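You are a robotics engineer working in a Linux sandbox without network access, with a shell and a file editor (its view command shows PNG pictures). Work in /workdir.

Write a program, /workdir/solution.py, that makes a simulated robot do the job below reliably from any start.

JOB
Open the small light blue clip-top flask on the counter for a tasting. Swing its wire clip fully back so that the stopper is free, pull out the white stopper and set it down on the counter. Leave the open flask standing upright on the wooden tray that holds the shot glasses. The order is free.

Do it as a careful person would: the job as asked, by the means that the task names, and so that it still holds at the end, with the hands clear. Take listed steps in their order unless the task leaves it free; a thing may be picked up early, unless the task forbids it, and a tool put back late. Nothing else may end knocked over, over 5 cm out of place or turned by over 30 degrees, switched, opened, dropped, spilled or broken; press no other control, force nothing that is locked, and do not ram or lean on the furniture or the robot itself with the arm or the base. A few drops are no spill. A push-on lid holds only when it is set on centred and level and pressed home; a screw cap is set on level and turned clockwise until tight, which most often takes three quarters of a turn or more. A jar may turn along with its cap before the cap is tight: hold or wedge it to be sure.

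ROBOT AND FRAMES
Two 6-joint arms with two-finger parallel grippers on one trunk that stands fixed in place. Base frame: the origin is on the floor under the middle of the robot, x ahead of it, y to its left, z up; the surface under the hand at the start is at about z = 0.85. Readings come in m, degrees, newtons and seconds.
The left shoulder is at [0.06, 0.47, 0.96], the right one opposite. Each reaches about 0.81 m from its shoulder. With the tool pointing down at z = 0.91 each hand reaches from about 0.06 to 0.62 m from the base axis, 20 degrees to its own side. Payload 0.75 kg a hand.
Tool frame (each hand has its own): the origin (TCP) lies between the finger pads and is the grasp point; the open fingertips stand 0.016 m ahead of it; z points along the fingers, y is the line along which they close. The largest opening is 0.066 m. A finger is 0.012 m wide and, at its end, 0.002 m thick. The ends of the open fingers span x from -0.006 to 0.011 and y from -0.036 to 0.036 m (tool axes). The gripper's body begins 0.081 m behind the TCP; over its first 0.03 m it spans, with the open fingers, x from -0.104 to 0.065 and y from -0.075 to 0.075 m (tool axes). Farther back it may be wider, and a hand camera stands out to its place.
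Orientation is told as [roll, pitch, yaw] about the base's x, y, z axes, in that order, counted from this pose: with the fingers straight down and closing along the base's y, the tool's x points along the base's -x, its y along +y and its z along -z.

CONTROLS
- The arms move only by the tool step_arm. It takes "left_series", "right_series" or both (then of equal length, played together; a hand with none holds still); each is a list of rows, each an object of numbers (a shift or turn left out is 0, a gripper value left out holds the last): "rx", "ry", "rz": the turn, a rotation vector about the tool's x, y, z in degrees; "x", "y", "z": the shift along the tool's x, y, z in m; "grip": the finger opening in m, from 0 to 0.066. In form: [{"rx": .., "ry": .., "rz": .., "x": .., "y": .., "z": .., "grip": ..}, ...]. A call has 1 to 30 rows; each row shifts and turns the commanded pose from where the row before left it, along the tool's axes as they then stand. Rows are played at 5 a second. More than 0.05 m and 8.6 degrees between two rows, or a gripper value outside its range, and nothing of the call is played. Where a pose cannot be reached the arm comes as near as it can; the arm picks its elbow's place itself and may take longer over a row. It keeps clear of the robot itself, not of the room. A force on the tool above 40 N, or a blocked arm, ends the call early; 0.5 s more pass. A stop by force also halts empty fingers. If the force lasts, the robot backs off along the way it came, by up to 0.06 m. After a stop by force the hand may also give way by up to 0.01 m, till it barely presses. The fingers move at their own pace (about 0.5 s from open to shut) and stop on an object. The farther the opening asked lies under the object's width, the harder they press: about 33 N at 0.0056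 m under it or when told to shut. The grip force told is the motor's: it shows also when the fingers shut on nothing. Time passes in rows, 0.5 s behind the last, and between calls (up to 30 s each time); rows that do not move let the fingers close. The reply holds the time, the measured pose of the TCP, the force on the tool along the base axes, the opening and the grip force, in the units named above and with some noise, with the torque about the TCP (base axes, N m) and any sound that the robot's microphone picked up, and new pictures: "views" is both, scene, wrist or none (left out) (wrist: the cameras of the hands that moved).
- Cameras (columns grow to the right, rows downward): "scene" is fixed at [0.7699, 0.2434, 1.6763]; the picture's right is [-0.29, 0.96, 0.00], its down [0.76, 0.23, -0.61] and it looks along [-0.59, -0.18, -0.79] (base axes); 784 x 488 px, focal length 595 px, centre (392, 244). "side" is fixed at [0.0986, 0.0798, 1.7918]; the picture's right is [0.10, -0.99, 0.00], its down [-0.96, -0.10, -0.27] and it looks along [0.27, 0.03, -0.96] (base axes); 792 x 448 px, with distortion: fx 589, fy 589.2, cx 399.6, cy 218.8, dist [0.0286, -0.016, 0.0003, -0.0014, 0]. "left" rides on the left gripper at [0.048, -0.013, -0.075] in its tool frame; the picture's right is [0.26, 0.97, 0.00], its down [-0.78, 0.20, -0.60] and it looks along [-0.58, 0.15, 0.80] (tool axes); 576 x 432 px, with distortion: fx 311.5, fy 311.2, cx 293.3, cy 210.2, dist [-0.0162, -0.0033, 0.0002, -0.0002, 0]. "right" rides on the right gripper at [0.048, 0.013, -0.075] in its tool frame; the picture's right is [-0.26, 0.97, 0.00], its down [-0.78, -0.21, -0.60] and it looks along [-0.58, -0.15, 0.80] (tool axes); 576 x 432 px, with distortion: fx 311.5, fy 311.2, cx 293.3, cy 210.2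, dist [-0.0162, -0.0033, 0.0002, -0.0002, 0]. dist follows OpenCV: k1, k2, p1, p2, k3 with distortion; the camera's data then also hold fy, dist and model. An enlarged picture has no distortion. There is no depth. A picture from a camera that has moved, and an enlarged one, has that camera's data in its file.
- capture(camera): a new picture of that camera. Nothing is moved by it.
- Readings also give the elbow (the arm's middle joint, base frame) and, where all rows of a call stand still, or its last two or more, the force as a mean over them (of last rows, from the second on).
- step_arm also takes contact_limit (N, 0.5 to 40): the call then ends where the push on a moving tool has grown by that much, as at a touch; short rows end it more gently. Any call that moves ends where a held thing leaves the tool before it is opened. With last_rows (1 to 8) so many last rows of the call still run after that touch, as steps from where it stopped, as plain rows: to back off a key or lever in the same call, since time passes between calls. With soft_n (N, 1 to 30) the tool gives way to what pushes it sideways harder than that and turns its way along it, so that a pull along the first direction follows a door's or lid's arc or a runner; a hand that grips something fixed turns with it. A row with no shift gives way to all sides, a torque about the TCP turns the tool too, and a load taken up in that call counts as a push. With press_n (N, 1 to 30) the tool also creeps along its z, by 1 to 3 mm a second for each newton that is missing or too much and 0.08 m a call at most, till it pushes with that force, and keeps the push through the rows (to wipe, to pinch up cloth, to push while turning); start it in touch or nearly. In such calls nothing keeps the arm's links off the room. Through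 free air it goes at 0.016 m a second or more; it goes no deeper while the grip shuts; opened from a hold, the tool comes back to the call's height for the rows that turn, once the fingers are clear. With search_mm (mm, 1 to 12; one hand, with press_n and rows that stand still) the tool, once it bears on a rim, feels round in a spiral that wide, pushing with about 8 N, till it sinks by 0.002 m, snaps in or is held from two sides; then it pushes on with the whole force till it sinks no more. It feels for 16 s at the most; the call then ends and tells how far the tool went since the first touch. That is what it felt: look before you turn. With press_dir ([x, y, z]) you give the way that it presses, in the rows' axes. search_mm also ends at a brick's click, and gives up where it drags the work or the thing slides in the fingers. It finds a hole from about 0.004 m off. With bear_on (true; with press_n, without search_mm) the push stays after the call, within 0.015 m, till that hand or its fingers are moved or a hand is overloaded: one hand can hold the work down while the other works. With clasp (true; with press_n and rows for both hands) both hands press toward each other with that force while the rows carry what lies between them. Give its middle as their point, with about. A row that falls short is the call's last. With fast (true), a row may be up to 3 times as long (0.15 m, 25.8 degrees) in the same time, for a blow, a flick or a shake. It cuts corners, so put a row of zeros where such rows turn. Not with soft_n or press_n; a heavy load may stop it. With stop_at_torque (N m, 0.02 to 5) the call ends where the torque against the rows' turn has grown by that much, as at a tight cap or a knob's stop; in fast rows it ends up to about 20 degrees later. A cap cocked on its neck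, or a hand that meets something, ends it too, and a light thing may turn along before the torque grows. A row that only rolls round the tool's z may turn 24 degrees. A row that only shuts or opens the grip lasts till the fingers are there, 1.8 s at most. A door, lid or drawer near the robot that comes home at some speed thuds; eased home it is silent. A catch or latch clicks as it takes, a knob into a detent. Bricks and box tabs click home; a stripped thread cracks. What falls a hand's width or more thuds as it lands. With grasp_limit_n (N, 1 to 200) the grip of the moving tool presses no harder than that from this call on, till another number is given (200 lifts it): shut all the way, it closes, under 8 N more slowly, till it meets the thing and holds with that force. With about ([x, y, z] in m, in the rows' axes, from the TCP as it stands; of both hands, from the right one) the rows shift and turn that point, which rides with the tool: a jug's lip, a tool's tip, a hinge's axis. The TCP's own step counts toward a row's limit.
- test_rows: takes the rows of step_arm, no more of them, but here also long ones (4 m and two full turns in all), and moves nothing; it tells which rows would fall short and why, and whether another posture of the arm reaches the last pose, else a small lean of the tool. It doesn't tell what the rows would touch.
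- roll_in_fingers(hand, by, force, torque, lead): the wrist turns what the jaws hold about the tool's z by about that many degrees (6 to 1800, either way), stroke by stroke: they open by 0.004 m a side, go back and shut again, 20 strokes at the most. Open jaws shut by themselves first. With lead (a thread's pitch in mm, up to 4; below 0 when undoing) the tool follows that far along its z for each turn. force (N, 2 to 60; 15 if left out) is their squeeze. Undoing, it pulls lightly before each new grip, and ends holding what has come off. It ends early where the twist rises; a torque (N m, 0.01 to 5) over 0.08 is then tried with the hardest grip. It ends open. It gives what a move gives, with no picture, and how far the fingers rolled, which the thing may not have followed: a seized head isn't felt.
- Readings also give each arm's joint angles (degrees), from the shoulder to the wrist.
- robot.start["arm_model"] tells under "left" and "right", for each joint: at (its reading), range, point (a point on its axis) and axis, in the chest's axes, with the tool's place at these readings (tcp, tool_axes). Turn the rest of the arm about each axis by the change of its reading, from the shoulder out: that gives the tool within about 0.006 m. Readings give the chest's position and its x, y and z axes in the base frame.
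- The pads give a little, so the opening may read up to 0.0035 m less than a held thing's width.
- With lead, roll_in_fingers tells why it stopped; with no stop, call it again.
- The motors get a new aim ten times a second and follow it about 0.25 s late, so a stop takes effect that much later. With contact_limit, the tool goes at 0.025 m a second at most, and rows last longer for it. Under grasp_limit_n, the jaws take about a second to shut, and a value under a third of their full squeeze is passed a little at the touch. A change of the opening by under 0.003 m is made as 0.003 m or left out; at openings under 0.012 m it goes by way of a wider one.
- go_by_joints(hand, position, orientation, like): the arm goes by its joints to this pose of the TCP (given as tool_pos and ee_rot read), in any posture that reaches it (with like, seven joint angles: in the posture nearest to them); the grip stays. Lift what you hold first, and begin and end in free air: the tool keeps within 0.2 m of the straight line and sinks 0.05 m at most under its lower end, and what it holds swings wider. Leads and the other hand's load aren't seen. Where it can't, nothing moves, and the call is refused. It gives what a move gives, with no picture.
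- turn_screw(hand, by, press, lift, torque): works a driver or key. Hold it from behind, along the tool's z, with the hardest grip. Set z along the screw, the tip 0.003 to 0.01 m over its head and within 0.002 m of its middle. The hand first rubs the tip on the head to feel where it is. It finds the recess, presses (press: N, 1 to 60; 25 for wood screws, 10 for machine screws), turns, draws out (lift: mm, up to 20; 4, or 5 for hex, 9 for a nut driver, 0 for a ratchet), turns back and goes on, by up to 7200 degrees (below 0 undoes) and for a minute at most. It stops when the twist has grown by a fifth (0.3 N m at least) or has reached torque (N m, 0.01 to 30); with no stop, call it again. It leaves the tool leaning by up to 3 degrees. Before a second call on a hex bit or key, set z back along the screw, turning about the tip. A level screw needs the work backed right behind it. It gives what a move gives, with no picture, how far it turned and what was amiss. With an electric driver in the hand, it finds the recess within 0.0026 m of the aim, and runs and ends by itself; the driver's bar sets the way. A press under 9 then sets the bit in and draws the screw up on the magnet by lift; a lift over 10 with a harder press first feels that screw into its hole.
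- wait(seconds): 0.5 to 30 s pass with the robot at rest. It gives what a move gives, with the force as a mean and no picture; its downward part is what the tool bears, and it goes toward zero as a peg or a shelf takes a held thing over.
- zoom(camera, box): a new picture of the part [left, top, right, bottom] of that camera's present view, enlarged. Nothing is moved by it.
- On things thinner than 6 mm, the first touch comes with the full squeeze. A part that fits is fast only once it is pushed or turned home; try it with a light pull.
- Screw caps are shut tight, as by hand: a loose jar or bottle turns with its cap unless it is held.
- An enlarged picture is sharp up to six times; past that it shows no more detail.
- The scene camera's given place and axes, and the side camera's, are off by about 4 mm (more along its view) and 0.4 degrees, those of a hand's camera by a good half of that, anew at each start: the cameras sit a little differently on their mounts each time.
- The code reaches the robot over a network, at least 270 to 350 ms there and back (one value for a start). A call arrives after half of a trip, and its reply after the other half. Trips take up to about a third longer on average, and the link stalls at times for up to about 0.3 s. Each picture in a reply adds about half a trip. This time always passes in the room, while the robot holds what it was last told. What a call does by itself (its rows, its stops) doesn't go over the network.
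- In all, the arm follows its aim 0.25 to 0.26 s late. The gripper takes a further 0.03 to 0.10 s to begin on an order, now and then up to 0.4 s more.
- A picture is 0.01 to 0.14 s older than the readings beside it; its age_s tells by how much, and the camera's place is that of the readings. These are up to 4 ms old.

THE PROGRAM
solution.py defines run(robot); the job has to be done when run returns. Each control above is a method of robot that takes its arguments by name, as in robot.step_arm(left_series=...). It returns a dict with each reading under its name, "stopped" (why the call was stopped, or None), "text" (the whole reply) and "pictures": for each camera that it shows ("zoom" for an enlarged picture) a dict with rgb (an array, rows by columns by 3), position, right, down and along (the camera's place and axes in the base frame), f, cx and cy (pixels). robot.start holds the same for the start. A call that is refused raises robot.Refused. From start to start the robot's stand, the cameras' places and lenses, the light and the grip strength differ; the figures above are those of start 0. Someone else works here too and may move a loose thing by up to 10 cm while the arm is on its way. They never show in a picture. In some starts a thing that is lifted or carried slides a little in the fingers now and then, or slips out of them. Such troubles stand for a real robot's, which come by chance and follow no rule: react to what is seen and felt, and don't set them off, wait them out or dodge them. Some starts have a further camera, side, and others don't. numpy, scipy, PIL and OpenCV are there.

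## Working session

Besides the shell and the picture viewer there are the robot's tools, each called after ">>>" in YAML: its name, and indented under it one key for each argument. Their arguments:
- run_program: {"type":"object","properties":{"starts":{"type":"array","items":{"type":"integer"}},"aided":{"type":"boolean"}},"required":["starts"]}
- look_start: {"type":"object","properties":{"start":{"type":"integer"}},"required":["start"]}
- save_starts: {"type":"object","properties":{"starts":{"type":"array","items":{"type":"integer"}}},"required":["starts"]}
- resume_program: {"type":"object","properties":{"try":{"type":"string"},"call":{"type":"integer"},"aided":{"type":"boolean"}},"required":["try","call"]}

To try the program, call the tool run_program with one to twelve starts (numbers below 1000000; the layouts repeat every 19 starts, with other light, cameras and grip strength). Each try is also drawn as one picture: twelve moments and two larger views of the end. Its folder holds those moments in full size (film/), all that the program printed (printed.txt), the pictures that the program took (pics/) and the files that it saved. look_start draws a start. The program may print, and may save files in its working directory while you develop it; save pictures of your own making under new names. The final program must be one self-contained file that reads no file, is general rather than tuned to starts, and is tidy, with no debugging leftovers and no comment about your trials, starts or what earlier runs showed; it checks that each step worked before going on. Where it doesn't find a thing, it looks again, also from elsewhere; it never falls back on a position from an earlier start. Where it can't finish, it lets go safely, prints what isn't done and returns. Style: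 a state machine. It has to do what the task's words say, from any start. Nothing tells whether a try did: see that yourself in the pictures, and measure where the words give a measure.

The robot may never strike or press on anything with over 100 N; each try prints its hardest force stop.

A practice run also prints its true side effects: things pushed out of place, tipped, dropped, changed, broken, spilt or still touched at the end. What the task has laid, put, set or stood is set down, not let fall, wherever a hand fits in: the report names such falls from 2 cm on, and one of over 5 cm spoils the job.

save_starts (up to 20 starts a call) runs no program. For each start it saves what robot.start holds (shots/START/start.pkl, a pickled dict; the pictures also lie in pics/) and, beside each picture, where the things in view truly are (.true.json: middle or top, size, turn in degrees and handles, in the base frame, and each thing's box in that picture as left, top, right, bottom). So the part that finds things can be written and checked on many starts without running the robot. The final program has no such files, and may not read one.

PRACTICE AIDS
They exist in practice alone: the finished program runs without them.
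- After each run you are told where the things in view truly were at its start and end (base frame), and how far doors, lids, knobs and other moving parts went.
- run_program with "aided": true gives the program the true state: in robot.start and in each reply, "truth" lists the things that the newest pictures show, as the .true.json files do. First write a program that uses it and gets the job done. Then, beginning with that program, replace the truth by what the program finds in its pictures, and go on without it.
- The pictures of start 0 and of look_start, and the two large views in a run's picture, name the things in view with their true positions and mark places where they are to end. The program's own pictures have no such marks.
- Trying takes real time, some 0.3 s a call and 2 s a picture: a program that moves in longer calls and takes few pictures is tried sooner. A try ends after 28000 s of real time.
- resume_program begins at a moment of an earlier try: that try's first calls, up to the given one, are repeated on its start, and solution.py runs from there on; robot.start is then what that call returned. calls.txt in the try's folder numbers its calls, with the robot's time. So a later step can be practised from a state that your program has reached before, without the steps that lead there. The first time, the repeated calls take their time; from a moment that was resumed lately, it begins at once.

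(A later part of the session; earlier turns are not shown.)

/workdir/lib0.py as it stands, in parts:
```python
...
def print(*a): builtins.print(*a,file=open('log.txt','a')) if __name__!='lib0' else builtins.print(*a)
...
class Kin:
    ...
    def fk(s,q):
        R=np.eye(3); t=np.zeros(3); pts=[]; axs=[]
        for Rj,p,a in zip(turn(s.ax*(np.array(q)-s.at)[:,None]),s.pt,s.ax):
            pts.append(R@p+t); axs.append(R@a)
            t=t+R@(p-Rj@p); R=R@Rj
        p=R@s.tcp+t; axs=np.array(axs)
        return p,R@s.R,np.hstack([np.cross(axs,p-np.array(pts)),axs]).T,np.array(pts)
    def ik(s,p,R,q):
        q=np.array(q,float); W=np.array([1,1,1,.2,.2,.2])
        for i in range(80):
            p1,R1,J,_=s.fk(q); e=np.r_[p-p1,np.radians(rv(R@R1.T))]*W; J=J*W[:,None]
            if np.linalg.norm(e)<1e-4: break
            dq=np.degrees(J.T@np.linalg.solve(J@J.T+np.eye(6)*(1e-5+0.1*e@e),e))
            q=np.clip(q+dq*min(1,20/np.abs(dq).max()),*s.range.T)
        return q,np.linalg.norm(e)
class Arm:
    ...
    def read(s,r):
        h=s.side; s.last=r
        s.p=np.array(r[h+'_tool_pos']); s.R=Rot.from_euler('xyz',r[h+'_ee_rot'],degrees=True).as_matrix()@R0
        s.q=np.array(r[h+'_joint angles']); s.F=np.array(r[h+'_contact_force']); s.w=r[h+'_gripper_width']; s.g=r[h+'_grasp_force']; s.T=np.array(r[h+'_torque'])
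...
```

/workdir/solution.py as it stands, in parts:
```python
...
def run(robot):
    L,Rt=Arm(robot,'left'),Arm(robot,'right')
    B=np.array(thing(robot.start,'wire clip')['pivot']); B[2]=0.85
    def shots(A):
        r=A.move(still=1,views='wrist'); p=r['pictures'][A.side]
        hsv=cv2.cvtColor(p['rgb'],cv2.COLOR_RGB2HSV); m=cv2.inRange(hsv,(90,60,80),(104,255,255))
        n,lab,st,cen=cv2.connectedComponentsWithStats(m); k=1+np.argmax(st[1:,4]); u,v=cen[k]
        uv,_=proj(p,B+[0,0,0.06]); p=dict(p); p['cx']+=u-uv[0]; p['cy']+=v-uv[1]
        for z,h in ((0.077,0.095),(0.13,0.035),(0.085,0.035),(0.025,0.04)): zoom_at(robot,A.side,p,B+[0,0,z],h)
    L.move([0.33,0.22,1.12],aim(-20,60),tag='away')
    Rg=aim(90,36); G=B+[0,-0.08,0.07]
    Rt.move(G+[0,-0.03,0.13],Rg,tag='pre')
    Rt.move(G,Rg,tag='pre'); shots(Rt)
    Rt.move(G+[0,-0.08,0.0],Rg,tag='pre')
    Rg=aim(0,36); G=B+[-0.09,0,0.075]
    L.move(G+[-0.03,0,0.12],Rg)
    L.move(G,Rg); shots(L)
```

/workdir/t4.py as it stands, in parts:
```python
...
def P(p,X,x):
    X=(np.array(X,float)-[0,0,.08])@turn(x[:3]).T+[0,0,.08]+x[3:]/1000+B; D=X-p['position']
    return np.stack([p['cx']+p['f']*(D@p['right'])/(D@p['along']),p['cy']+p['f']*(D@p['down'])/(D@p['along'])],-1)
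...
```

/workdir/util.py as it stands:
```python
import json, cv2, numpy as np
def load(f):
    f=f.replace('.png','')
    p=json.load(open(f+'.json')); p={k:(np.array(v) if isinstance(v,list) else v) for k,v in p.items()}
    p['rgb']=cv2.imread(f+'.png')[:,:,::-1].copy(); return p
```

View /workdir/tmp/m.png

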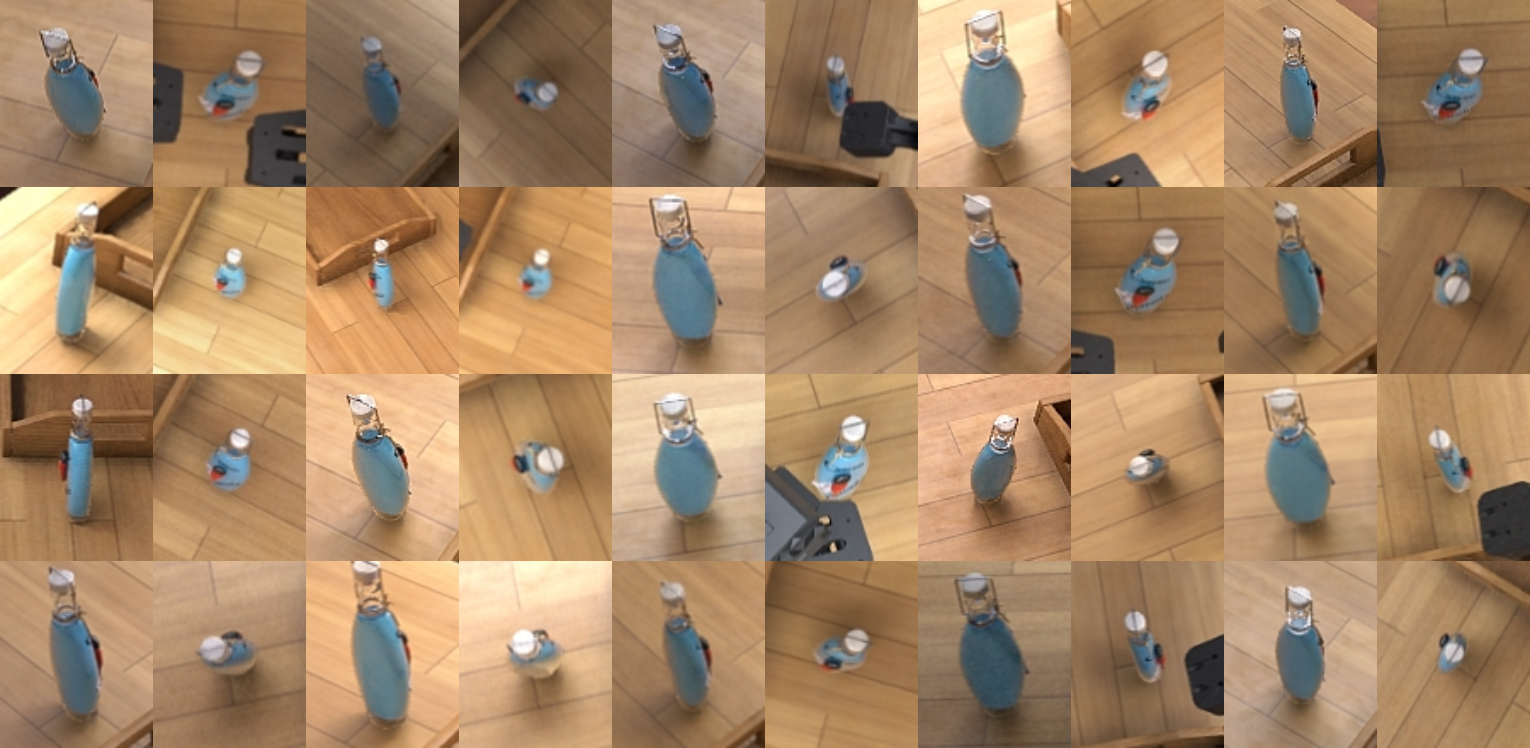

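```bash
mkdir -p /workdir/src; cd /workdir; cat > src/a_head.py <<'EOF'
from dataclasses import dataclass, replace

import cv2
import numpy as np
from scipy.ndimage import gaussian_filter1d
from scipy.spatial.transform import Rotation

MM = 0.001
UP = np.array([0.0, 0.0, 1.0])
TOOL_DOWN = np.diag([-1.0, 1.0, -1.0])
COUNTER_Z = 0.85


# ---------------------------------------------------------------- geometry

def turn(vector):
    """Rotation matrix of a rotation vector given in degrees."""
    return Rotation.from_rotvec(vector, degrees=True).as_matrix()


def turn_of(matrix):
    """Rotation vector, in degrees, of a rotation matrix."""
    return Rotation.from_matrix(matrix).as_rotvec(degrees=True)


def norm(vector):
    return float(np.linalg.norm(vector))


def wrap(angle):
    return (angle + 180.0) % 360.0 - 180.0


def heading_of(vector):
    return float(np.degrees(np.arctan2(vector[1], vector[0])))


def level(heading):
    """Horizontal unit vector with this heading."""
    return np.array([np.cos(np.radians(heading)), np.sin(np.radians(heading)), 0.0])


def aim(heading, dip):
    """Tool axes with the fingers along a heading, dipped below the horizontal, closing level."""
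    return turn(heading * UP) @ turn([0.0, dip - 90.0, 0.0]) @ TOOL_DOWN


def righting(axis):
    """The least turn that makes this axis vertical."""
    normal = np.cross(axis, UP)
    return turn(normal / max(norm(normal), 1e-9) * np.degrees(np.arctan2(norm(normal), axis[2])))


@dataclass(frozen=True)
class Pose:
    """A rigid placement: origin p and axes R."""
    p: np.ndarray
    R: np.ndarray

    def __call__(self, points):
        return np.asarray(points, float) @ self.R.T + self.p

    def __matmul__(self, other):
        return Pose(self(other.p), self.R @ other.R)

    def inverse(self):
        return Pose(-self.p @ self.R, self.R.T)

    def shifted(self, shift):
        return Pose(self.p + shift, self.R)

    def turned(self, rotation, about):
        return Pose(about + rotation @ (self.p - about), rotation @ self.R)

    def backed(self, distance):
        """The pose drawn back along its own z."""
        return self.shifted(-distance * self.R[:, 2])

    def toward(self, other, share):
        return Pose(self.p + share * (other.p - self.p),
                    self.R @ turn(share * turn_of(self.R.T @ other.R)))

    @property
    def heading(self):
        return heading_of(self.R[:, 0])

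    @property
    def tilt(self):
        return float(np.degrees(np.arccos(np.clip(self.R[2, 2], -1.0, 1.0))))


def upright(x, y, z, heading):
    return Pose(np.array([x, y, z], float), turn(heading * UP))


EOF
cat > src/b_fit.py <<'EOF'
# ---------------------------------------------------------------- pictures

class View:
    """A picture freed of distortion, with its camera (x right, y down, z along the view)."""

    def __init__(self, picture):
        self.f = picture["f"]
        self.centre = np.array([picture["cx"], picture["cy"]]) - 0.5
        self.rgb = np.ascontiguousarray(picture["rgb"], np.uint8)
        if "dist" in picture:
            plain = np.array([[self.f, 0, self.centre[0]], [0, self.f, self.centre[1]], [0, 0, 1]])
            lens = plain.copy()
            lens[1, 1] = picture.get("fy", self.f)
            maps = cv2.initUndistortRectifyMap(lens, np.array(picture["dist"], float), None, plain,
                                               self.rgb.shape[1::-1], cv2.CV_32FC1)
            self.rgb = cv2.remap(self.rgb, *maps, cv2.INTER_CUBIC, borderMode=cv2.BORDER_REPLICATE)
        axes = np.array([picture["right"], picture["down"], picture["along"]], float).T
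        self.camera = Pose(np.array(picture["position"], float), Rotation.from_matrix(axes).as_matrix())
        self.size = np.array(self.rgb.shape[1::-1])
        self.tone = np.log(self.rgb.astype(np.float32) + 25.0)

    def depth(self, points):
        return (np.asarray(points) - self.camera.p) @ self.camera.R[:, 2]

    def project(self, points):
        local = (np.asarray(points) - self.camera.p) @ self.camera.R
        return self.centre + self.f * local[..., :2] / np.maximum(local[..., 2:], 0.01)

    def ray(self, pixel):
        direction = self.camera.R @ np.append((np.asarray(pixel) - self.centre) / self.f, 1.0)
        return direction / norm(direction)

    def at_height(self, pixel, z):
        """Where the ray through a pixel meets the level z."""
        direction = self.ray(pixel)
        return self.camera.p + direction * (z - self.camera.p[2]) / min(direction[2], -1e-3)

    def shows(self, pixels, margin=3.0):
        return np.all((pixels >= margin) & (pixels <= self.size - 1 - margin), axis=-1)


def sample(image, pixels):
    """Interpolated values of an image on a grid of pixel positions."""
    return cv2.remap(image, np.asarray(pixels, np.float32), None, cv2.INTER_LINEAR,
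                     borderMode=cv2.BORDER_REPLICATE)


# ---------------------------------------------------------------- the flask's shape
# Its frame: origin under the foot, z up, y along the clip's hinge; the clip swings toward +x,
# the side that bears the red charm.

PIVOT_Z = 114.0 * MM
CLIP_RADIUS = 37.7 * MM
CLIP_HALF_WIDTH = 13.0 * MM
CLIP_OPEN = 85.0
WIRE_RADIUS = 1.0 * MM
STOPPER_Z = 144.5 * MM
STOPPER_FOOT = 10.5 * MM
BODY, STOPPER, WIRE = range(3)


def rings(*sections):
    """Points on elliptic sections given as (z, half depth, half width) in mm."""
    around = np.linspace(0.0, 2.0 * np.pi, 48, endpoint=False)
    return MM * np.vstack([np.c_[x * np.cos(around), y * np.sin(around), np.full(48, z)]
                           for z, x, y in sections])


BODY_POINTS = rings((9.5, 11.6, 16.8), (20, 11.9, 19.7), (30, 12.1, 21.8), (40, 12.2, 23.2),
                    (50, 12.3, 24.0), (60, 12.3, 24.0), (70, 12.2, 23.1), (80, 12.1, 21.2),
                    (90, 11.9, 18.3), (100, 11.5, 14.2), (105, 11.1, 11.6), (107, 9.8, 10.0))
STOPPER_POINTS = rings((140.3, 9.8, 9.8), (147.6, 9.8, 9.8), (149.0, 8.4, 8.4))


def clip_point(angle, radius, side):
    """A point of the clip in the flask's frame; side runs from -1 to 1 across it."""
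    angle = np.radians(angle)
    return np.stack(np.broadcast_arrays(radius * np.sin(angle), side * CLIP_HALF_WIDTH,
                                        PIVOT_Z + radius * np.cos(angle)), -1)


@dataclass(frozen=True)
class Flask:
    """Where the flask is, the state of its parts, and how well each part matched a picture."""
    pose: Pose
    clip: float = 0.0
    parts: tuple = (BODY, STOPPER, WIRE)
    match: tuple = (0.0, 0.0, 0.0)

    @property
    def top(self):
        return self.pose(STOPPER_Z * UP)

    @property
    def middle(self):
        return self.pose(0.075 * UP)


def outline(view, pose, cloud, count):
    """Evenly spaced points on a convex part's silhouette, and the outward normals in the picture."""
    pixels = view.project(pose(cloud))
    hull = cv2.convexHull(pixels.astype(np.float32), returnPoints=False)[:, 0]
    after = np.roll(hull, -1)
    sight = pose.inverse()(view.camera.p) - cloud[hull]
    sight /= np.linalg.norm(sight, axis=1, keepdims=True)
    lengths = np.linalg.norm(np.cross(cloud[after] - cloud[hull], sight), axis=1) + 1e-9
    ends = np.cumsum(lengths)
    places = (np.arange(count) + 0.5) / count * ends[-1]
    edge = np.searchsorted(ends, places)
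    share = ((ends[edge] - places) / lengths[edge])[:, None]
    points = share * cloud[hull[edge]] + (1.0 - share) * cloud[after[edge]]
    return points, normals_of(pixels[after[edge]] - pixels[hull[edge]])


def normals_of(tangents):
    return tangents[:, ::-1] * [1.0, -1.0] / (np.linalg.norm(tangents, axis=1, keepdims=True) + 1e-9)


def wire_line(view, flask):
    """Points on the middle of the clip's wire, leaving out stretches that are seen end-on."""
    radii = np.linspace(0.012, CLIP_RADIUS - 0.003, 14)
    stretches = (clip_point(flask.clip, radii, -1.0), clip_point(flask.clip, radii, 1.0),
                 clip_point(flask.clip, CLIP_RADIUS, np.linspace(-0.8, 0.8, 16)))
    points, normals = [], []
    for line in stretches:
        ends = flask.pose(line[[0, -1]])
        run = np.diff(view.project(ends), axis=0)
        if norm(run) * view.depth(ends[0]) / view.f > 0.25 * norm(ends[1] - ends[0]):
            points.append(line)
            normals.append(np.repeat(normals_of(run), len(line), axis=0))
    return np.vstack(points), np.vstack(normals)


def part_line(view, flask, part):
    if part == WIRE:
        return wire_line(view, flask)
    return outline(view, flask.pose, *((BODY_POINTS, 110) if part == BODY else (STOPPER_POINTS, 48)))


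def edge_evidence(view, places, normals, part, reach):
    """How much the picture looks like this part's edge, from 0 to 1, along each normal.

    Gives the offsets (m), the evidence for each place and offset, and pixels per metre.
    """
    scale = view.f / np.maximum(view.depth(places), 0.02)
    step = WIRE_RADIUS / 6.0
    pad = 18
    offsets = step * np.arange(-int(reach / step) - pad, int(reach / step) + pad + 1)
    across = normals * scale[:, None]
    along = across[:, ::-1] * [1.0, -1.0]
    grid = view.project(places)[:, None] + offsets[:, None] * across[:, None]
    tone = np.mean([sample(view.tone, grid + side * MM * along[:, None])
                    for side in (-0.8, -0.4, 0.0, 0.4, 0.8)], axis=0)
    blur = max(0.35 * MM if part == BODY else 0.2 * MM, 0.7 / np.median(scale)) / step
    slope = gaussian_filter1d(tone, blur, axis=1, order=1) * blur * 2.5
    if part == BODY:
        rise = np.maximum(slope[..., 0] - slope[..., 1], 0.0)
        evidence = rise ** 2 / (rise ** 2 + 0.09 ** 2)
    else:
        colour = slope - slope.mean(axis=2, keepdims=True)
        power = (slope ** 2).mean(axis=2) + 6.0 * (colour ** 2).mean(axis=2)
        nearby = gaussian_filter1d(power, 2.5 * blur, axis=1)
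        evidence = power / (power + 0.5 * nearby + 0.06 ** 2)
        if part == WIRE:
            evidence = np.roll(evidence, 6, axis=1) * np.roll(evidence, -6, axis=1) * greyness(tone, 4.0) ** 0.5
        else:
            evidence *= np.roll(greyness(tone, 3.0), 7, axis=1) * np.roll(smoothness(power, blur), 10, axis=1)
    evidence *= view.shows(grid)
    return offsets[pad:-pad], evidence[:, pad:-pad], scale


def greyness(tone, blur):
    tone = gaussian_filter1d(tone, blur, axis=1)
    return 1.0 / (1.0 + (np.ptp(tone, axis=2) / 0.4) ** 4)


def smoothness(power, blur):
    return 0.4 + 0.6 / (1.0 + gaussian_filter1d(power, max(2.0, blur), axis=1) / 0.06 ** 2)


def varied(flask, change, about):
    """The flask shifted (mm) and turned (degrees) about a point, with its clip swung on (degrees)."""
    pose = flask.pose.turned(turn(change[3:6]), about).shifted(change[:3] * MM)
    return replace(flask, pose=pose, clip=flask.clip + change[6])


def matched(views, flask):
    """The flask with the mean evidence that the views give for each part."""
    match = []
    for part in (BODY, STOPPER, WIRE):
        found = [np.zeros(3)]
        for view in views:
            points, normals = part_line(view, flask, part)
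            places = flask.pose(points)
            evidence = edge_evidence(view, places, normals, part, 0.6 * MM if part == BODY else 0.35 * MM)[1]
            found.append(evidence.max(axis=1)[view.shows(view.project(places))])
        match.append(float(np.concatenate(found).mean()))
    return replace(flask, match=tuple(match))


def fit_flask(views, guess, spread, blurs=(2.5, 2.0, 1.5, 1.0, 0.8, 0.6, 0.5, 0.4)):
    """Draws the model onto the edges in the views.

    spread is the guess's uncertainty, in the terms of varied(); blurs are the search widths in mm.
    """
    about = guess.pose(0.1 * UP)
    change = np.zeros(7)
    prior = np.diag(1.0 / np.maximum(spread, 1e-3) ** 2)
    for blur in blurs:
        flask = varied(guess, change, about)
        hinge, pivot = flask.pose.R[:, 1], flask.pose(PIVOT_Z * UP)
        slopes, evidences, noises = [], [], []
        for view in views:
            for part in flask.parts:
                points, normals = part_line(view, flask, part)
                places = flask.pose(points)
                offsets, evidence, scale = edge_evidence(view, places, normals, part, 3.5 * blur * MM)
                arms = places - about - change[:3] * MM
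                motions = ([np.tile(axis * MM, (len(places), 1)) for axis in np.eye(3)]
                           + [np.radians(np.cross(axis, arms)) for axis in np.eye(3)]
                           + [np.radians(np.cross(hinge, places - pivot)) * (part == WIRE)])
                moved = view.project(places + 0.1 * np.array(motions)) - view.project(places)
                slopes.append((10.0 * (moved * normals).sum(axis=2) / scale / MM).T)
                evidences.append(evidence ** 3)
                noises.append(np.hypot(1.6 if part == BODY else 0.7, 2.0 / scale / MM))
        slope, evidence, noise = np.vstack(slopes), np.vstack(evidences), np.concatenate(noises)
        step = np.zeros(7)
        for _ in range(5):
            weight = evidence * np.exp(-0.5 * ((offsets / MM - (slope @ step)[:, None]) / blur) ** 2)
            total = weight.sum(axis=1)
            wanted = weight @ offsets / MM / (total + 1e-9)
            weighted = slope.T * total / (total + 0.15) / (noise ** 2 + (2.0 * blur) ** 2)
            step = np.linalg.solve(weighted @ slope + prior, weighted @ wanted - prior @ change)
        change = change + step
    return matched(views, varied(guess, change, about))


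def blueness(view):
    """How much each pixel has the flask's light blue, from 0 to 1."""
    red, green, blue = np.moveaxis(cv2.GaussianBlur(view.tone, (0, 0), 0.8), 2, 0)
    return (np.clip((green - red - 0.02) / 0.06, 0, 1)
            * np.clip((1.2 * (green - red) + 0.07 - (blue - green)) / 0.05, 0, 1)
            * np.clip((0.36 - (blue - green)) / 0.06, 0, 1) * np.clip((blue - green + 0.04) / 0.04, 0, 1))


def slid_onto_blue(view, guess, reach):
    """The guess shifted across the view, by up to reach, to where the body covers the most blue."""
    scale = view.f / view.depth(guess.middle)
    shrink = min(1.0, 1.2 / MM / scale)
    blue = cv2.resize(2.0 * blueness(view) - 1.0, None, fx=shrink, fy=shrink, interpolation=cv2.INTER_AREA)
    pad = int(reach * scale * shrink)
    hull = cv2.convexHull((view.project(guess.pose(BODY_POINTS)) * shrink + pad).astype(np.int32))
    pattern = np.zeros(np.add(blue.shape, 2 * pad), np.float32)
    cv2.fillConvexPoly(pattern, hull, 1.0)
    rim = cv2.dilate(pattern, np.ones((11, 11), np.uint8)) - pattern
    score = (cv2.matchTemplate(pattern, blue + 0.4, cv2.TM_CCORR)
             - cv2.matchTemplate(rim, blue + 1.0, cv2.TM_CCORR))
    shift = (pad - np.array(cv2.minMaxLoc(score)[3])) / shrink / scale
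    return replace(guess, pose=guess.pose.shifted(view.camera.R[:, :2] @ shift))


EOF
cat >> util.py <<'EOF'
import glob
def src(*pre):
    g={'__name__':'sol'}
    import sys,types; m=types.ModuleType('sol'); sys.modules['sol']=m
    for f in sorted(glob.glob('/workdir/src/*.py')):
        if not pre or f.split('/')[-1][0] in pre[0]: exec(compile(open(f).read(),f,'exec'),m.__dict__)
    return {k:v for k,v in m.__dict__.items() if not k.startswith('__')}
EOF
cat > dbg.py <<'EOF'
def draw(view,flask,k=1.0,crop=None,text=''):
    im=cv2.resize(view.rgb[:,:,::-1],None,fx=k,fy=k,interpolation=cv2.INTER_CUBIC)
    allp=[]
    for part,col in zip((BODY,STOPPER,WIRE),((0,0,255),(0,200,0),(255,0,255))):
        if part not in flask.parts: continue
        pts,n=part_line(view,flask,part)
        for u in (view.project(flask.pose(pts))+.5)*k-.5:
            cv2.circle(im,tuple(int(a) for a in np.clip(u,-9999,9999)*16),20,col,-1,cv2.LINE_AA,4); allp.append(u)
    if crop:
        allp=np.clip(allp,0,im.shape[1::-1]); c=(allp.min(0)+allp.max(0))/2; h=max(np.ptp(allp,axis=0).max()*1.25,60)
        im=cv2.resize(cv2.getRectSubPix(im,(int(h),int(h)),tuple(map(float,np.clip(c,0,np.array(im.shape[1::-1])-1)))),(crop,crop),interpolation=cv2.INTER_AREA)
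    t=text+' %.2f %.2f %.2f c%.0f'%(*flask.match,flask.clip)
    cv2.putText(im,t,(3,14),0,.45,(0,0,0),3); cv2.putText(im,t,(3,14),0,.45,(0,255,255),1)
    return im
def grid(ims,cols,out):
    ims=list(ims)
    while len(ims)%cols: ims.append(np.zeros_like(ims[0]))
    cv2.imwrite(out,np.vstack([np.hstack(ims[i:i+cols]) for i in range(0,len(ims),cols)]))
EOF
cat > t6.py <<'EOF'
from util import *
import time
globals().update(src('ab')); exec(open('dbg.py').read())
np.set_printoptions(suppress=True,linewidth=200,precision=2)
ims=[]; rng=np.random.default_rng(0)
for fs,B in ((['006_start14/pics/005_right','006_start14/pics/007_zoom'],.44),(['006_start14/pics/015_left','006_start14/pics/017_zoom'],.44),(['003_start3/pics/026_right'],.39),(['003_start3/pics/027_right'],.39),(['002_start3/pics/001_zoom'],.39),(['002_start3/pics/005_zoom'],.39)):
    vs=[View(load('runs/'+f)) for f in fs]
    for k in range(3):
        t=time.time(); g0=Flask(upright(B,-.06,.85,180)); g=varied(g0,rng.normal(size=7)*[5,5,5,2,2,4,0]*(k<2),g0.middle)
        g=slid_onto_blue(vs[0],g,0.04); f=fit_flask(vs,g,[10,10,10,4,4,6,1])
        print(fs[0],(f.top-g0.top)*1000,turn_of(f.pose.R@g0.pose.R.T),np.array(f.match),round(time.time()-t,2))
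    ims+=[draw(v,f,2,450) for v in vs]
grid(ims,4,'tmp/m.png')
EOF
ls runs/006_start14/pics/*.png | tr '\n' ' '; python3 t6.py
```

```text
runs/006_start14/pics/000_left.png runs/006_start14/pics/000_right.png runs/006_start14/pics/000_scene.png runs/006_start14/pics/000_side.png runs/006_start14/pics/005_right.png runs/006_start14/pics/006_zoom.png runs/006_start14/pics/007_zoom.png runs/006_start14/pics/008_zoom.png runs/006_start14/pics/009_zoom.png runs/006_start14/pics/015_left.png runs/006_start14/pics/016_zoom.png runs/006_start14/pics/017_zoom.png runs/006_start14/pics/018_zoom.png runs/006_start14/pics/019_zoom.png 006_start14/pics/005_right [-5.91  2.69 -8.1 ] [ 0.18 -0.43 -2.12] [0.76 0.48 0.41] 0.1
006_start14/pics/005_right [-5.9   3.01 -8.04] [-0.21 -0.44 -2.77] [0.76 0.48 0.41] 0.1
006_start14/pics/005_right [-5.9   2.74 -8.09] [ 0.13 -0.43 -2.21] [0.76 0.48 0.41] 0.1
006_start14/pics/015_left [ 13.6  -16.52   3.7 ] [-1.76  9.18 -4.12] [0.69 0.31 0.3 ] 0.1
006_start14/pics/015_left [ -9.05 -14.19   3.78] [-2.92 -2.61  0.76] [0.79 0.46 0.5 ] 0.1
006_start14/pics/015_left [ -8.98 -14.18   3.81] [-2.87 -2.6  -0.48] [0.79 0.47 0.5 ] 0.11
003_start3/pics/026_right [-26.63   4.36 -10.18] [-1.71 -4.11  5.91] [0.76 0.37 0.4 ] 0.06
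003_start3/pics/026_right [-26.71   2.94 -10.23] [-0.34 -4.61 -1.85] [0.76 0.37 0.35] 0.05
003_start3/pics/026_right [-27.19   4.07 -10.22] [-1.1  -4.81  2.58] [0.76 0.41 0.35] 0.05
003_start3/pics/027_right [-25.07   1.42  -8.87] [ 2.96 -4.38 -0.22] [0.76 0.36 0.35] 0.05
003_start3/pics/027_right [-25.44   4.25  -8.41] [-0.82 -4.79 -2.26] [0.79 0.38 0.34] 0.06
003_start3/pics/027_right [-25.34   3.37  -8.62] [-0.69 -4.76 -1.41] [0.79 0.37 0.34] 0.05
002_start3/pics/001_zoom [-5.03 -1.51 -5.97] [-0.19 -0.29  4.71] [0.5  0.42 0.32] 0.05
002_start3/pics/001_zoom [ 0.24 -2.38  0.16] [-0.39  0.31 -0.6 ] [0.51 0.45 0.31] 0.05
002_start3/pics/001_zoom [-1.95 -1.73 -2.5 ] [-0.47  0.06 -1.17] [0.51 0.45 0.31] 0.05
002_start3/pics/005_zoom [-4.36 -0.39 -1.07] [ 0.71 -0.45  1.14] [0.27 0.57 0.4 ] 0.05
002_start3/pics/005_zoom [-3.95 -0.93 -3.32] [ 0.97 -1.27  8.06] [0.31 0.57 0.29] 0.05
002_start3/pics/005_zoom [-3.34 -1.45 -5.59] [ 1.63 -1.62  3.09] [0.23 0.57 0.39] 0.05
```

View /workdir/tmp/m.png

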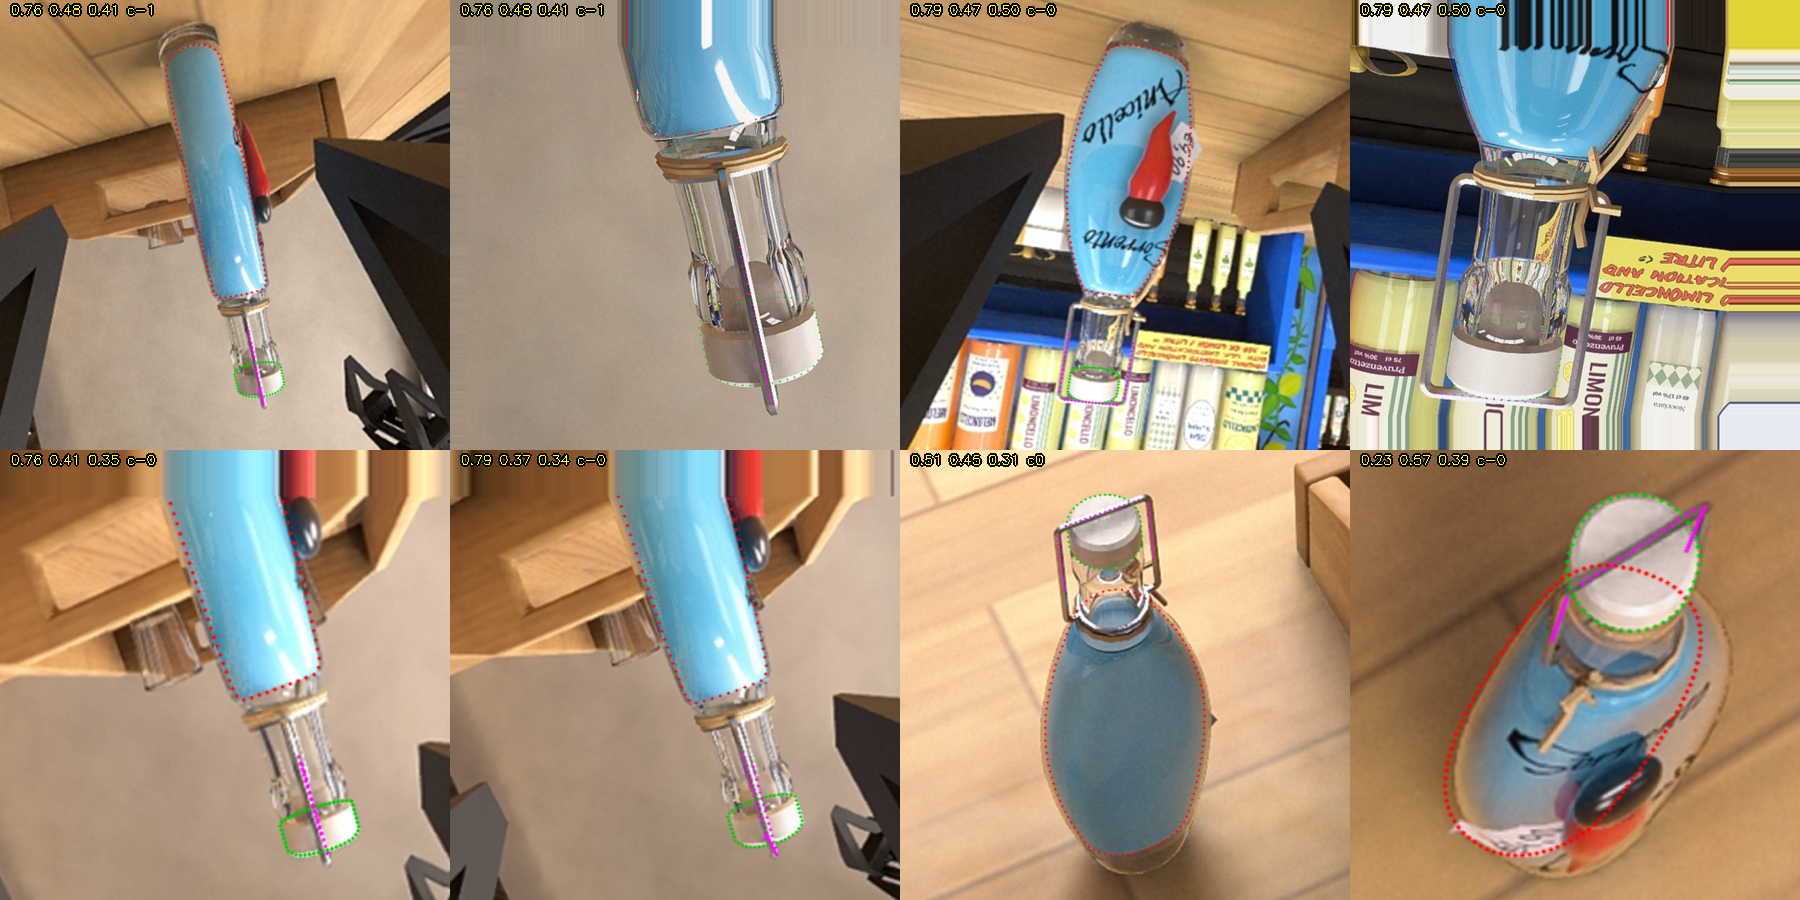

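```bash
cd /workdir; cat > t3.py <<'EOF'
from lib0 import *
from scipy.optimize import least_squares
print([ (pickle.load(open(f'shots/{s}/start.pkl','rb'))['right_ee_rot'],pickle.load(open(f'shots/{s}/start.pkl','rb'))['right_joint angles']) for s in (3,5,8,13)])
for s in (3,5,7):
    log,am,ch=pickle.load(open(f'runs/004_start{s}/log.pkl','rb')); st=pickle.load(open(f'shots/{s}/start.pkl','rb'))
    for side in ('left','right'):
        k=Kin({'arm_model':am,'chest position':ch},side)
        p0=np.array(st[side+'_tool_pos']); E=Rot.from_euler('xyz',st[side+'_ee_rot'],degrees=True).as_matrix()
        L=[l for l in log if l[0]==side]
        Q=np.array([k.ik(l[3],l[4],l[5])[0] for l in L]); C=np.array([k.ik(p0+E.T@(l[1]-p0),E.T@l[2],l[5])[0] for l in L])
        Ji=np.array([np.linalg.pinv(k.fk(q)[2]) for q in Q])[1:]
        lag=(C-Q)[1:]; dq=np.diff(Q,axis=0); ok=(abs(dq)>0.25)&(abs(dq).max(1,keepdims=True)<8)
        def res(x): return ((lag+np.degrees(Ji[:,:,:3]@x[:3]/1000)-x[3:10]-x[10:]*np.sign(dq))*ok)
        o=least_squares(lambda x:np.r_[res(x).ravel(),x[3]*10,x[3:]*0.3],np.zeros(17)); x=o.x; J=[0,1,3,4,5,6]
        print(s,side,'cmd0',p0+x[:3]/1000,x[:3].round(1),'sag',x[3:10][J].round(2),'band',x[10:][J].round(2),'sd',np.sqrt((res(x)**2).sum(0)[J]/ok.sum(0)[J]).round(2))
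EOF
python3 t3.py
```

```text
[([-0.6, 0.3, 0.0], [59.6, 8.4, 0.0, 70.2, -0.1, 102.1, 59.5]), ([1.3, 1.4, -0.1], [-44.9, 3.0, 0.0, 79.8, -0.1, 99.1, -44.9]), ([-0.6, 0.4, 0.1], [59.8, 13.9, 0.0, 56.6, 0.0, 110.2, 59.6]), ([1.3, 1.5, -0.1], [-44.9, 3.1, 0.0, 79.3, -0.1, 99.7, -45.0])]
3 left cmd0 [0.2721 0.1014 1.1123] [-0.2  1.2  5.3] sag [ 0.   -0.96 -0.24 -0.17 -0.12  0.19] band [0.12 1.03 0.54 0.15 0.26 0.17] sd [0.08 0.17 0.2  0.24 0.21 0.23]
3 right cmd0 [ 0.2607 -0.1313  1.1121] [ 0.8 -1.2  4.4] sag [-0.01 -0.73 -0.54 -0.01  0.02  0.13] band [0.13 1.04 0.43 0.17 0.17 0.19] sd [0.08 0.2  0.16 0.2  0.18 0.21]
5 left cmd0 [0.2667 0.1192 1.1127] [1.3 2.  5.1] sag [-0.01 -0.83 -0.53 -0.39 -0.08  0.13] band [0.16 1.01 0.45 0.16 0.2  0.15] sd [0.12 0.21 0.25 0.21 0.26 0.26]
5 right cmd0 [ 0.3186 -0.729   1.1067] [-0.1 -0.2 12.3] sag [-0.01 -1.57 -0.58 -0.35 -0.04  0.11] band [0.14 0.99 0.52 0.22 0.2  0.17] sd [0.09 0.2  0.21 0.17 0.18 0.21]
7 left cmd0 [0.2586 0.1338 1.1491] [-0.1  2.1  4.4] sag [-0.01 -0.96 -0.25 -0.15 -0.2  -0.03] band [0.1  0.95 0.44 0.11 0.15 0.11] sd [0.13 0.17 0.22 0.22 0.22 0.28]
7 right cmd0 [ 0.2755 -0.0934  1.1122] [-0.1 -2.2  4.7] sag [-0.01 -0.96 -0.18 -0.06 -0.13 -0.03] band [0.2  1.05 0.37 0.18 0.21 0.21] sd [0.1  0.24 0.23 0.17 0.18 0.23]
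```

```bash
cd /workdir; cat > src/d_arm.py <<'EOF'
# ---------------------------------------------------------------- arms

class Trouble(Exception):
    """A step did not work."""


class Chain:
    """Kinematics of one arm, from the robot's own description."""

    def __init__(self, start, side):
        model = start["arm_model"][side]
        chest = np.array(start["chest position"])
        self.rest = np.array(model["at"])
        self.limits = np.array(model["range"]).T
        self.points = np.array(model["point"]) + chest
        self.axes = np.array(model["axis"])
        self.shoulder = self.points[1]
        self.tool = Pose(np.array(model["tcp"]) + chest,
                         Rotation.from_matrix(np.array(model["tool_axes"]).T).as_matrix())

    def forward(self, joints):
        """The tool's pose and Jacobian."""
        link = Pose(np.zeros(3), np.eye(3))
        points, axes = [], []
        for rotation, point, axis in zip(turn(self.axes * (joints - self.rest)[:, None]), self.points, self.axes):
            points.append(link(point))
            axes.append(link.R @ axis)
            link = link @ Pose(point - rotation @ point, rotation)
        tool = link @ self.tool
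        return tool, np.hstack([np.cross(axes, tool.p - np.array(points)), axes]).T

    def pose(self, joints):
        return self.forward(joints)[0]

    def solve(self, goal, joints):
        """Joint angles for a pose, sought from the given ones, and what is left of the distance."""
        weights = np.array([1.0, 1.0, 1.0, 0.2, 0.2, 0.2])
        for _ in range(60):
            tool, jacobian = self.forward(joints)
            miss = np.append(goal.p - tool.p, np.radians(turn_of(goal.R @ tool.R.T))) * weights
            if norm(miss) < 3e-5:
                break
            jacobian = jacobian * weights[:, None]
            damping = np.eye(6) * (1e-5 + 0.1 * miss @ miss)
            step = np.degrees(jacobian.T @ np.linalg.solve(jacobian @ jacobian.T + damping, miss))
            joints = np.clip(joints + step * min(1.0, 20.0 / np.abs(step).max()), *self.limits)
        return joints, norm(miss)


class Arm:
    """One arm. Poses are in the terms of its own readings; commands make up for sag and friction."""

    SAG = np.array([0.0, -0.9, 0.0, -0.35, -0.1, -0.1, 0.0])
    FRICTION = np.array([0.13, 1.0, 0.0, 0.42, 0.15, 0.18, 0.16])

    def __init__(self, robot, side):
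        self.robot, self.side = robot, side
        self.chain = Chain(robot.start, side)
        self.read(robot.start)
        self.command = self.pose.turned(righting(-self.pose.R[:, 2]), self.chain.shoulder)
        self.goal, self.goal_joints = self.pose, self.joints
        self.sag, self.way = self.SAG.copy(), np.zeros(7)
        self.misreading = np.zeros(7)

    def read(self, reply):
        rotation = Rotation.from_euler("xyz", reply[self.side + "_ee_rot"], degrees=True)
        self.pose = Pose(np.array(reply[self.side + "_tool_pos"]), rotation.as_matrix() @ TOOL_DOWN)
        self.joints = self.chain.solve(self.pose, np.array(reply[self.side + "_joint angles"]))[0]
        self.opening = reply[self.side + "_gripper_width"]

    def play(self, rows, **options):
        reply = self.robot.step_arm(**{self.side + "_series": rows}, **options)
        self.read(reply)
        if reply["stopped"]:
            self.command = self.chain.pose(self.joints + self.sag)
            self.goal, self.goal_joints, self.way = self.pose, self.joints, np.zeros(7)
            raise Trouble(f"the {self.side} arm was stopped: {reply['stopped']}")

    def follow(self, path):
        """Plays a list of joint angles, one row each."""
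        rows = []
        for joints in path:
            self.way = np.clip(self.way + (joints - self.goal_joints) / 0.03, -1.0, 1.0)
            self.goal_joints = joints
            start, end = self.command, self.chain.pose(joints + self.sag + self.FRICTION * self.way)
            parts = 1 + int(max(norm(end.p - start.p) / 0.048, norm(turn_of(start.R.T @ end.R)) / 8.4))
            for part in range(parts):
                command = start.toward(end, (part + 1) / parts)
                step = self.command.inverse() @ command
                rows.append(dict(zip(("x", "y", "z", "rx", "ry", "rz"), [*step.p.tolist(), *turn_of(step.R).tolist()])))
                self.command = command
        self.goal = self.chain.pose(self.goal_joints)
        rows.append({"x": 0.0})
        for first in range(0, len(rows), 30):
            self.play(rows[first:first + 30])

    def line(self, goals, speed):
        """Joint angles along straight lines from the present goal through these poses."""
        path, start, joints = [], self.goal, self.goal_joints
        for goal in goals:
            count = 1 + int(max(norm(goal.p - start.p), 0.003 * norm(turn_of(start.R.T @ goal.R))) / (0.2 * speed))
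            for index in range(count):
                joints, miss = self.chain.solve(start.toward(goal, (index + 1) / count), joints)
                if miss > 0.003:
                    raise Trouble(f"the {self.side} arm does not reach {np.round(goal.p, 2)}")
                path.append(joints)
            start = goal
        return path

    def push(self, *goals, speed=0.03):
        """Moves on from the last goal, with no correction: for work in contact."""
        self.follow(self.line(goals, speed))

    def move(self, *goals, speed=0.08, within=None):
        """Moves through free air, and makes up what is missing until the tool is that near."""
        for _ in range(4):
            self.goal, self.goal_joints = self.pose, self.joints
            self.push(*goals, speed=speed)
            self.learn_sag()
            goals = goals[-1:]
            if within is None or norm(self.pose.p - self.goal.p) < within:
                break

    def learn_sag(self):
        self.sag += np.clip(self.goal_joints - self.joints, -0.8, 0.8)

    def grip(self, opening, force=200.0):
        self.play([{"grip": float(opening)}, {"x": 0.0}], grasp_limit_n=force)


EOF
cat > x_log.py <<'EOF'
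import pickle, builtins
np.set_printoptions(suppress=True,linewidth=200,precision=4)
def log(*a): builtins.print(*a,file=open('log.txt','a'))
class Spy:
    def __init__(s,robot): s.r=robot; s.start=robot.start; s.Refused=robot.Refused; s.n=0; s.last=robot.start; s.rec=[]
    def thing(s,name):
        for t in s.last.get('truth',[]):
            if name in t['name']: return t
    def __getattr__(s,name):
        def call(**kw):
            r=getattr(s.r,name)(**kw); s.n+=1; s.last=r
            if name=='step_arm':
                for h in ('left','right'):
                    if h+'_series' in kw:
                        f,c,st=s.thing('flask'),s.thing('wire clip'),s.thing('stopper')
                        log('%d %s t%.0f n%d p%s F%s w%.1f g%.0f'%(s.n,h[0],r['t'],len(kw[h+'_series']),np.round(np.array(r[h+'_tool_pos'])*1000,1),np.round(r[h+'_contact_force']).astype(int),r[h+'_gripper_width']*1000,r[h+'_grasp_force']),
                            '| f%s y%.0f t%s'%(np.round(np.array(f['centre'])*1000).astype(int),f['yaw'],f['tilt']) if f else '', 'c%.0f'%c['now'] if c else '', 's%s'%np.round(np.array(st['centre'])*1000).astype(int) if st else '', r['stopped'] or '', *[l for l in r['text'].split('\n') if 'sound' in l or 'heard' in l])
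            return r
        return call
def zoom_on(robot,cam,view,X,half):
    h=min(half*view.f/view.depth(X),view.size[1]/2); c=np.clip(view.project(X),h,view.size-h)
    return View(robot.zoom(camera=cam,box=[int(v) for v in (*(c-h),*(c+h))])['pictures']['zoom'])
def shot(robot,cam): return View(robot.capture(camera=cam)['pictures'][cam])
EOF
cat > e4.py <<'EOF'
def look(A,guess,spread,reach=0,tag=''):
    v=shot(A.robot,A.side); rng=np.random.default_rng(0); spread=np.array(spread,float)
    g=slid_onto_blue(v,guess,reach) if reach else guess
    c=[]
    for i in range(6):
        h=varied(g,rng.normal(size=7)*spread*0.6*(i>0),g.middle)
        if reach: h=slid_onto_blue(v,h,0.03)
        c.append(fit_flask([v],h,spread))
    f=max(c,key=lambda f:sum(f.match))
    z=zoom_on(A.robot,A.side,v,f.pose([0,0,.13]),0.035); f=fit_flask([v,z],f,spread,(1.5,1,.7,.5,.4))
    cv2.imwrite('look%03d.png'%A.robot.n,draw(v,f,2,450,tag))
    t=A.pose.inverse()@f.pose
    log('   look',tag,'dtop',np.round((f.top-guess.top)*1000,1),'drot',np.round(turn_of(f.pose.R@guess.pose.R.T),1),np.round(f.match,2),'clip %.0f'%f.clip,'top in tool',np.round(A.pose.inverse()(f.top)*1000,1))
    return f
def run(robot):
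    robot=Spy(robot); L,R=Arm(robot,'left'),Arm(robot,'right'); scene=View(robot.start['pictures']['scene'])
    b=robot.thing('wire clip')['pivot']; tray=np.array(robot.thing('tray')['centre'])
    f=Flask(upright(b[0],b[1],.85,180))
    L.move(Pose(np.array([0.33,0.3,1.12]),aim(-30,60)))
    G=Pose(np.array([0,0,.09]),aim(-90,25))
    g=f.pose@G.shifted([0,.1,0])
    R.move(g.shifted([0,0,.14]),g)
    f=look(R,f,[10,10,10,4,4,6,1],0.06,'far')
    R.move(f.pose@G.shifted([0,.05,0]))
    f=look(R,f,[3,3,3,2,2,4,1],0,'near')
    R.move(f.pose@G.shifted([0,0,-.025]),within=0.001,speed=0.05)
    R.grip(0,4); R.grip(.04); R.grip(.066)
    R.move(f.pose@G,within=0.001,speed=0.05)
    f=look(R,f,[3,3,3,2,2,4,1],0,'in')
    R.move(f.pose@G,within=0.001,speed=0.05)
    R.grip(0,8); R.grip(0)
    f=look(R,f,[3,3,3,2,2,4,1],0,'held'); held=R.pose.inverse()@f.pose
    zoom_on(robot,'scene',scene,f.middle,.11)
    spot=tray+[-.03,-.05,0]; hd=heading_of(spot-R.chain.shoulder)+12+90
    P=Pose(np.array([spot[0],spot[1],f.pose.p[2]+.009]),turn((hd-f.pose.heading)*UP)@f.pose.R)
    R.move(R.pose.shifted([0,0,.02])); R.move(R.pose.shifted([0,0,.08]))
    R.move(P.shifted([0,0,.09])@held.inverse()); log(R.joints)
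    R.move(P.shifted([0,0,.03])@held.inverse())
    for i in range(14):
        R.push(R.goal.shifted([0,0,-.004])); log('   lag',np.round((R.pose.p-R.goal.p)*1000,1),robot.thing('flask')['foot_top_z'])
        if R.pose.p[2]-R.goal.p[2]>0.005: break
    zoom_on(robot,'scene',scene,P([0,0,.07]),.11)
    t=robot.thing('flask'); b=robot.thing('wire clip')['pivot']; f=Flask(upright(b[0],b[1],b[2]-.114,t['yaw']-90))
    C=Pose(np.array([0,0,.151]),aim(180,50))
    L.move(f.pose@C.shifted([.08,0,.03]),f.pose@C.shifted([.08,0,-.01])); log(L.joints)
    f=look(L,f,[10,10,10,4,4,6,1],0.06,'far')
    L.move(f.pose@C.shifted([.03,0,0]))
    f=look(L,f,[3,3,3,2,2,4,1],0,'near')
    L.move(f.pose@C,within=.001,speed=.05)
    f=look(L,f,[3,3,3,2,2,4,1],0,'in')
    L.move(f.pose@C,within=.001,speed=.05)
    L.grip(0,15)
    zoom_on(robot,'scene',scene,P([0,0,.12]),.07)
    for a in (5,10,15,20,30,45,60,75,85,95):
        L.push(f.pose@Pose(clip_point(a,.037,0),C.R))
        if a in (45,95): zoom_on(robot,'scene',scene,P([0,0,.12]),.07); shot(robot,'right')
    L.grip(.05)
    S=Pose(np.array([0.005,0,.155]),aim(180,50))
    L.move(f.pose@S.shifted([.03,0,0]),f.pose@S)
    f=look(L,replace(f,clip=robot.thing('wire clip')['now']),[3,3,3,2,2,4,5],0.02,'stopper')
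    L.move(f.pose@S,within=.001,speed=.05)
    L.grip(0,8); L.grip(0)
    zoom_on(robot,'scene',scene,P([0,0,.12]),.07); shot(robot,'right'); shot(robot,'left')
    for i in range(10): L.push(L.goal.shifted(f.pose.R[:,2]*.004))
    zoom_on(robot,'scene',scene,P([0,0,.12]),.11)
EOF
cat src/a_head.py src/b_fit.py src/d_arm.py dbg.py x_log.py e4.py > solution.py
```

```text
(no output)
```

>>> run_program:
  starts: [3]
  aided: true

```text
start 3: the program ran to its end; ended at 126 s after 90 calls; force stops 0; side effects: flask blue is still touched; flask blue clip is still touched; picture: runs/007_start3/film.png
truly, at the start (base frame, m): wire clip middle [0.39, -0.06, 0.988], turned to 0.0 degrees (shut 0.0, open 85.0); blue clip top flask middle [0.386, -0.06, 0.92], turned -90.0 degrees; wooden tray middle [0.43, 0.2, 0.881], turned -90.0 degrees; bottle stopper middle [0.39, -0.06, 0.991], turned -90.0 degrees; shot glass middle [0.39, 0.31, 0.889], turned -90.0 degrees; shot glass middle [0.49, 0.31, 0.889], turned -90.0 degrees; certificate card middle [0.53, -0.36, 0.85], its own corners [[0.499, -0.293, 0.85], [0.485, -0.419, 0.85], [0.561, -0.427, 0.85], [0.574, -0.301, 0.85]], 100% lying open
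truly, at the end (base frame, m): wire clip middle [0.396, 0.158, 1.007], turned to -0.0 degrees (shut 0.0, open 85.0); blue clip top flask middle [0.401, 0.154, 0.939], turned -107.0 degrees; wooden tray middle [0.43, 0.2, 0.881], turned -90.0 degrees; bottle stopper middle [0.396, 0.159, 1.01], turned -107.0 degrees; shot glass middle [0.39, 0.31, 0.889], turned -90.0 degrees; shot glass middle [0.49, 0.31, 0.889], turned -90.0 degrees
truly, parts that move: wire clip turns from 0 (shut) to 85 (open) degrees: 0 at the start, 0 to 0.2 on the way, -0 at the end
```

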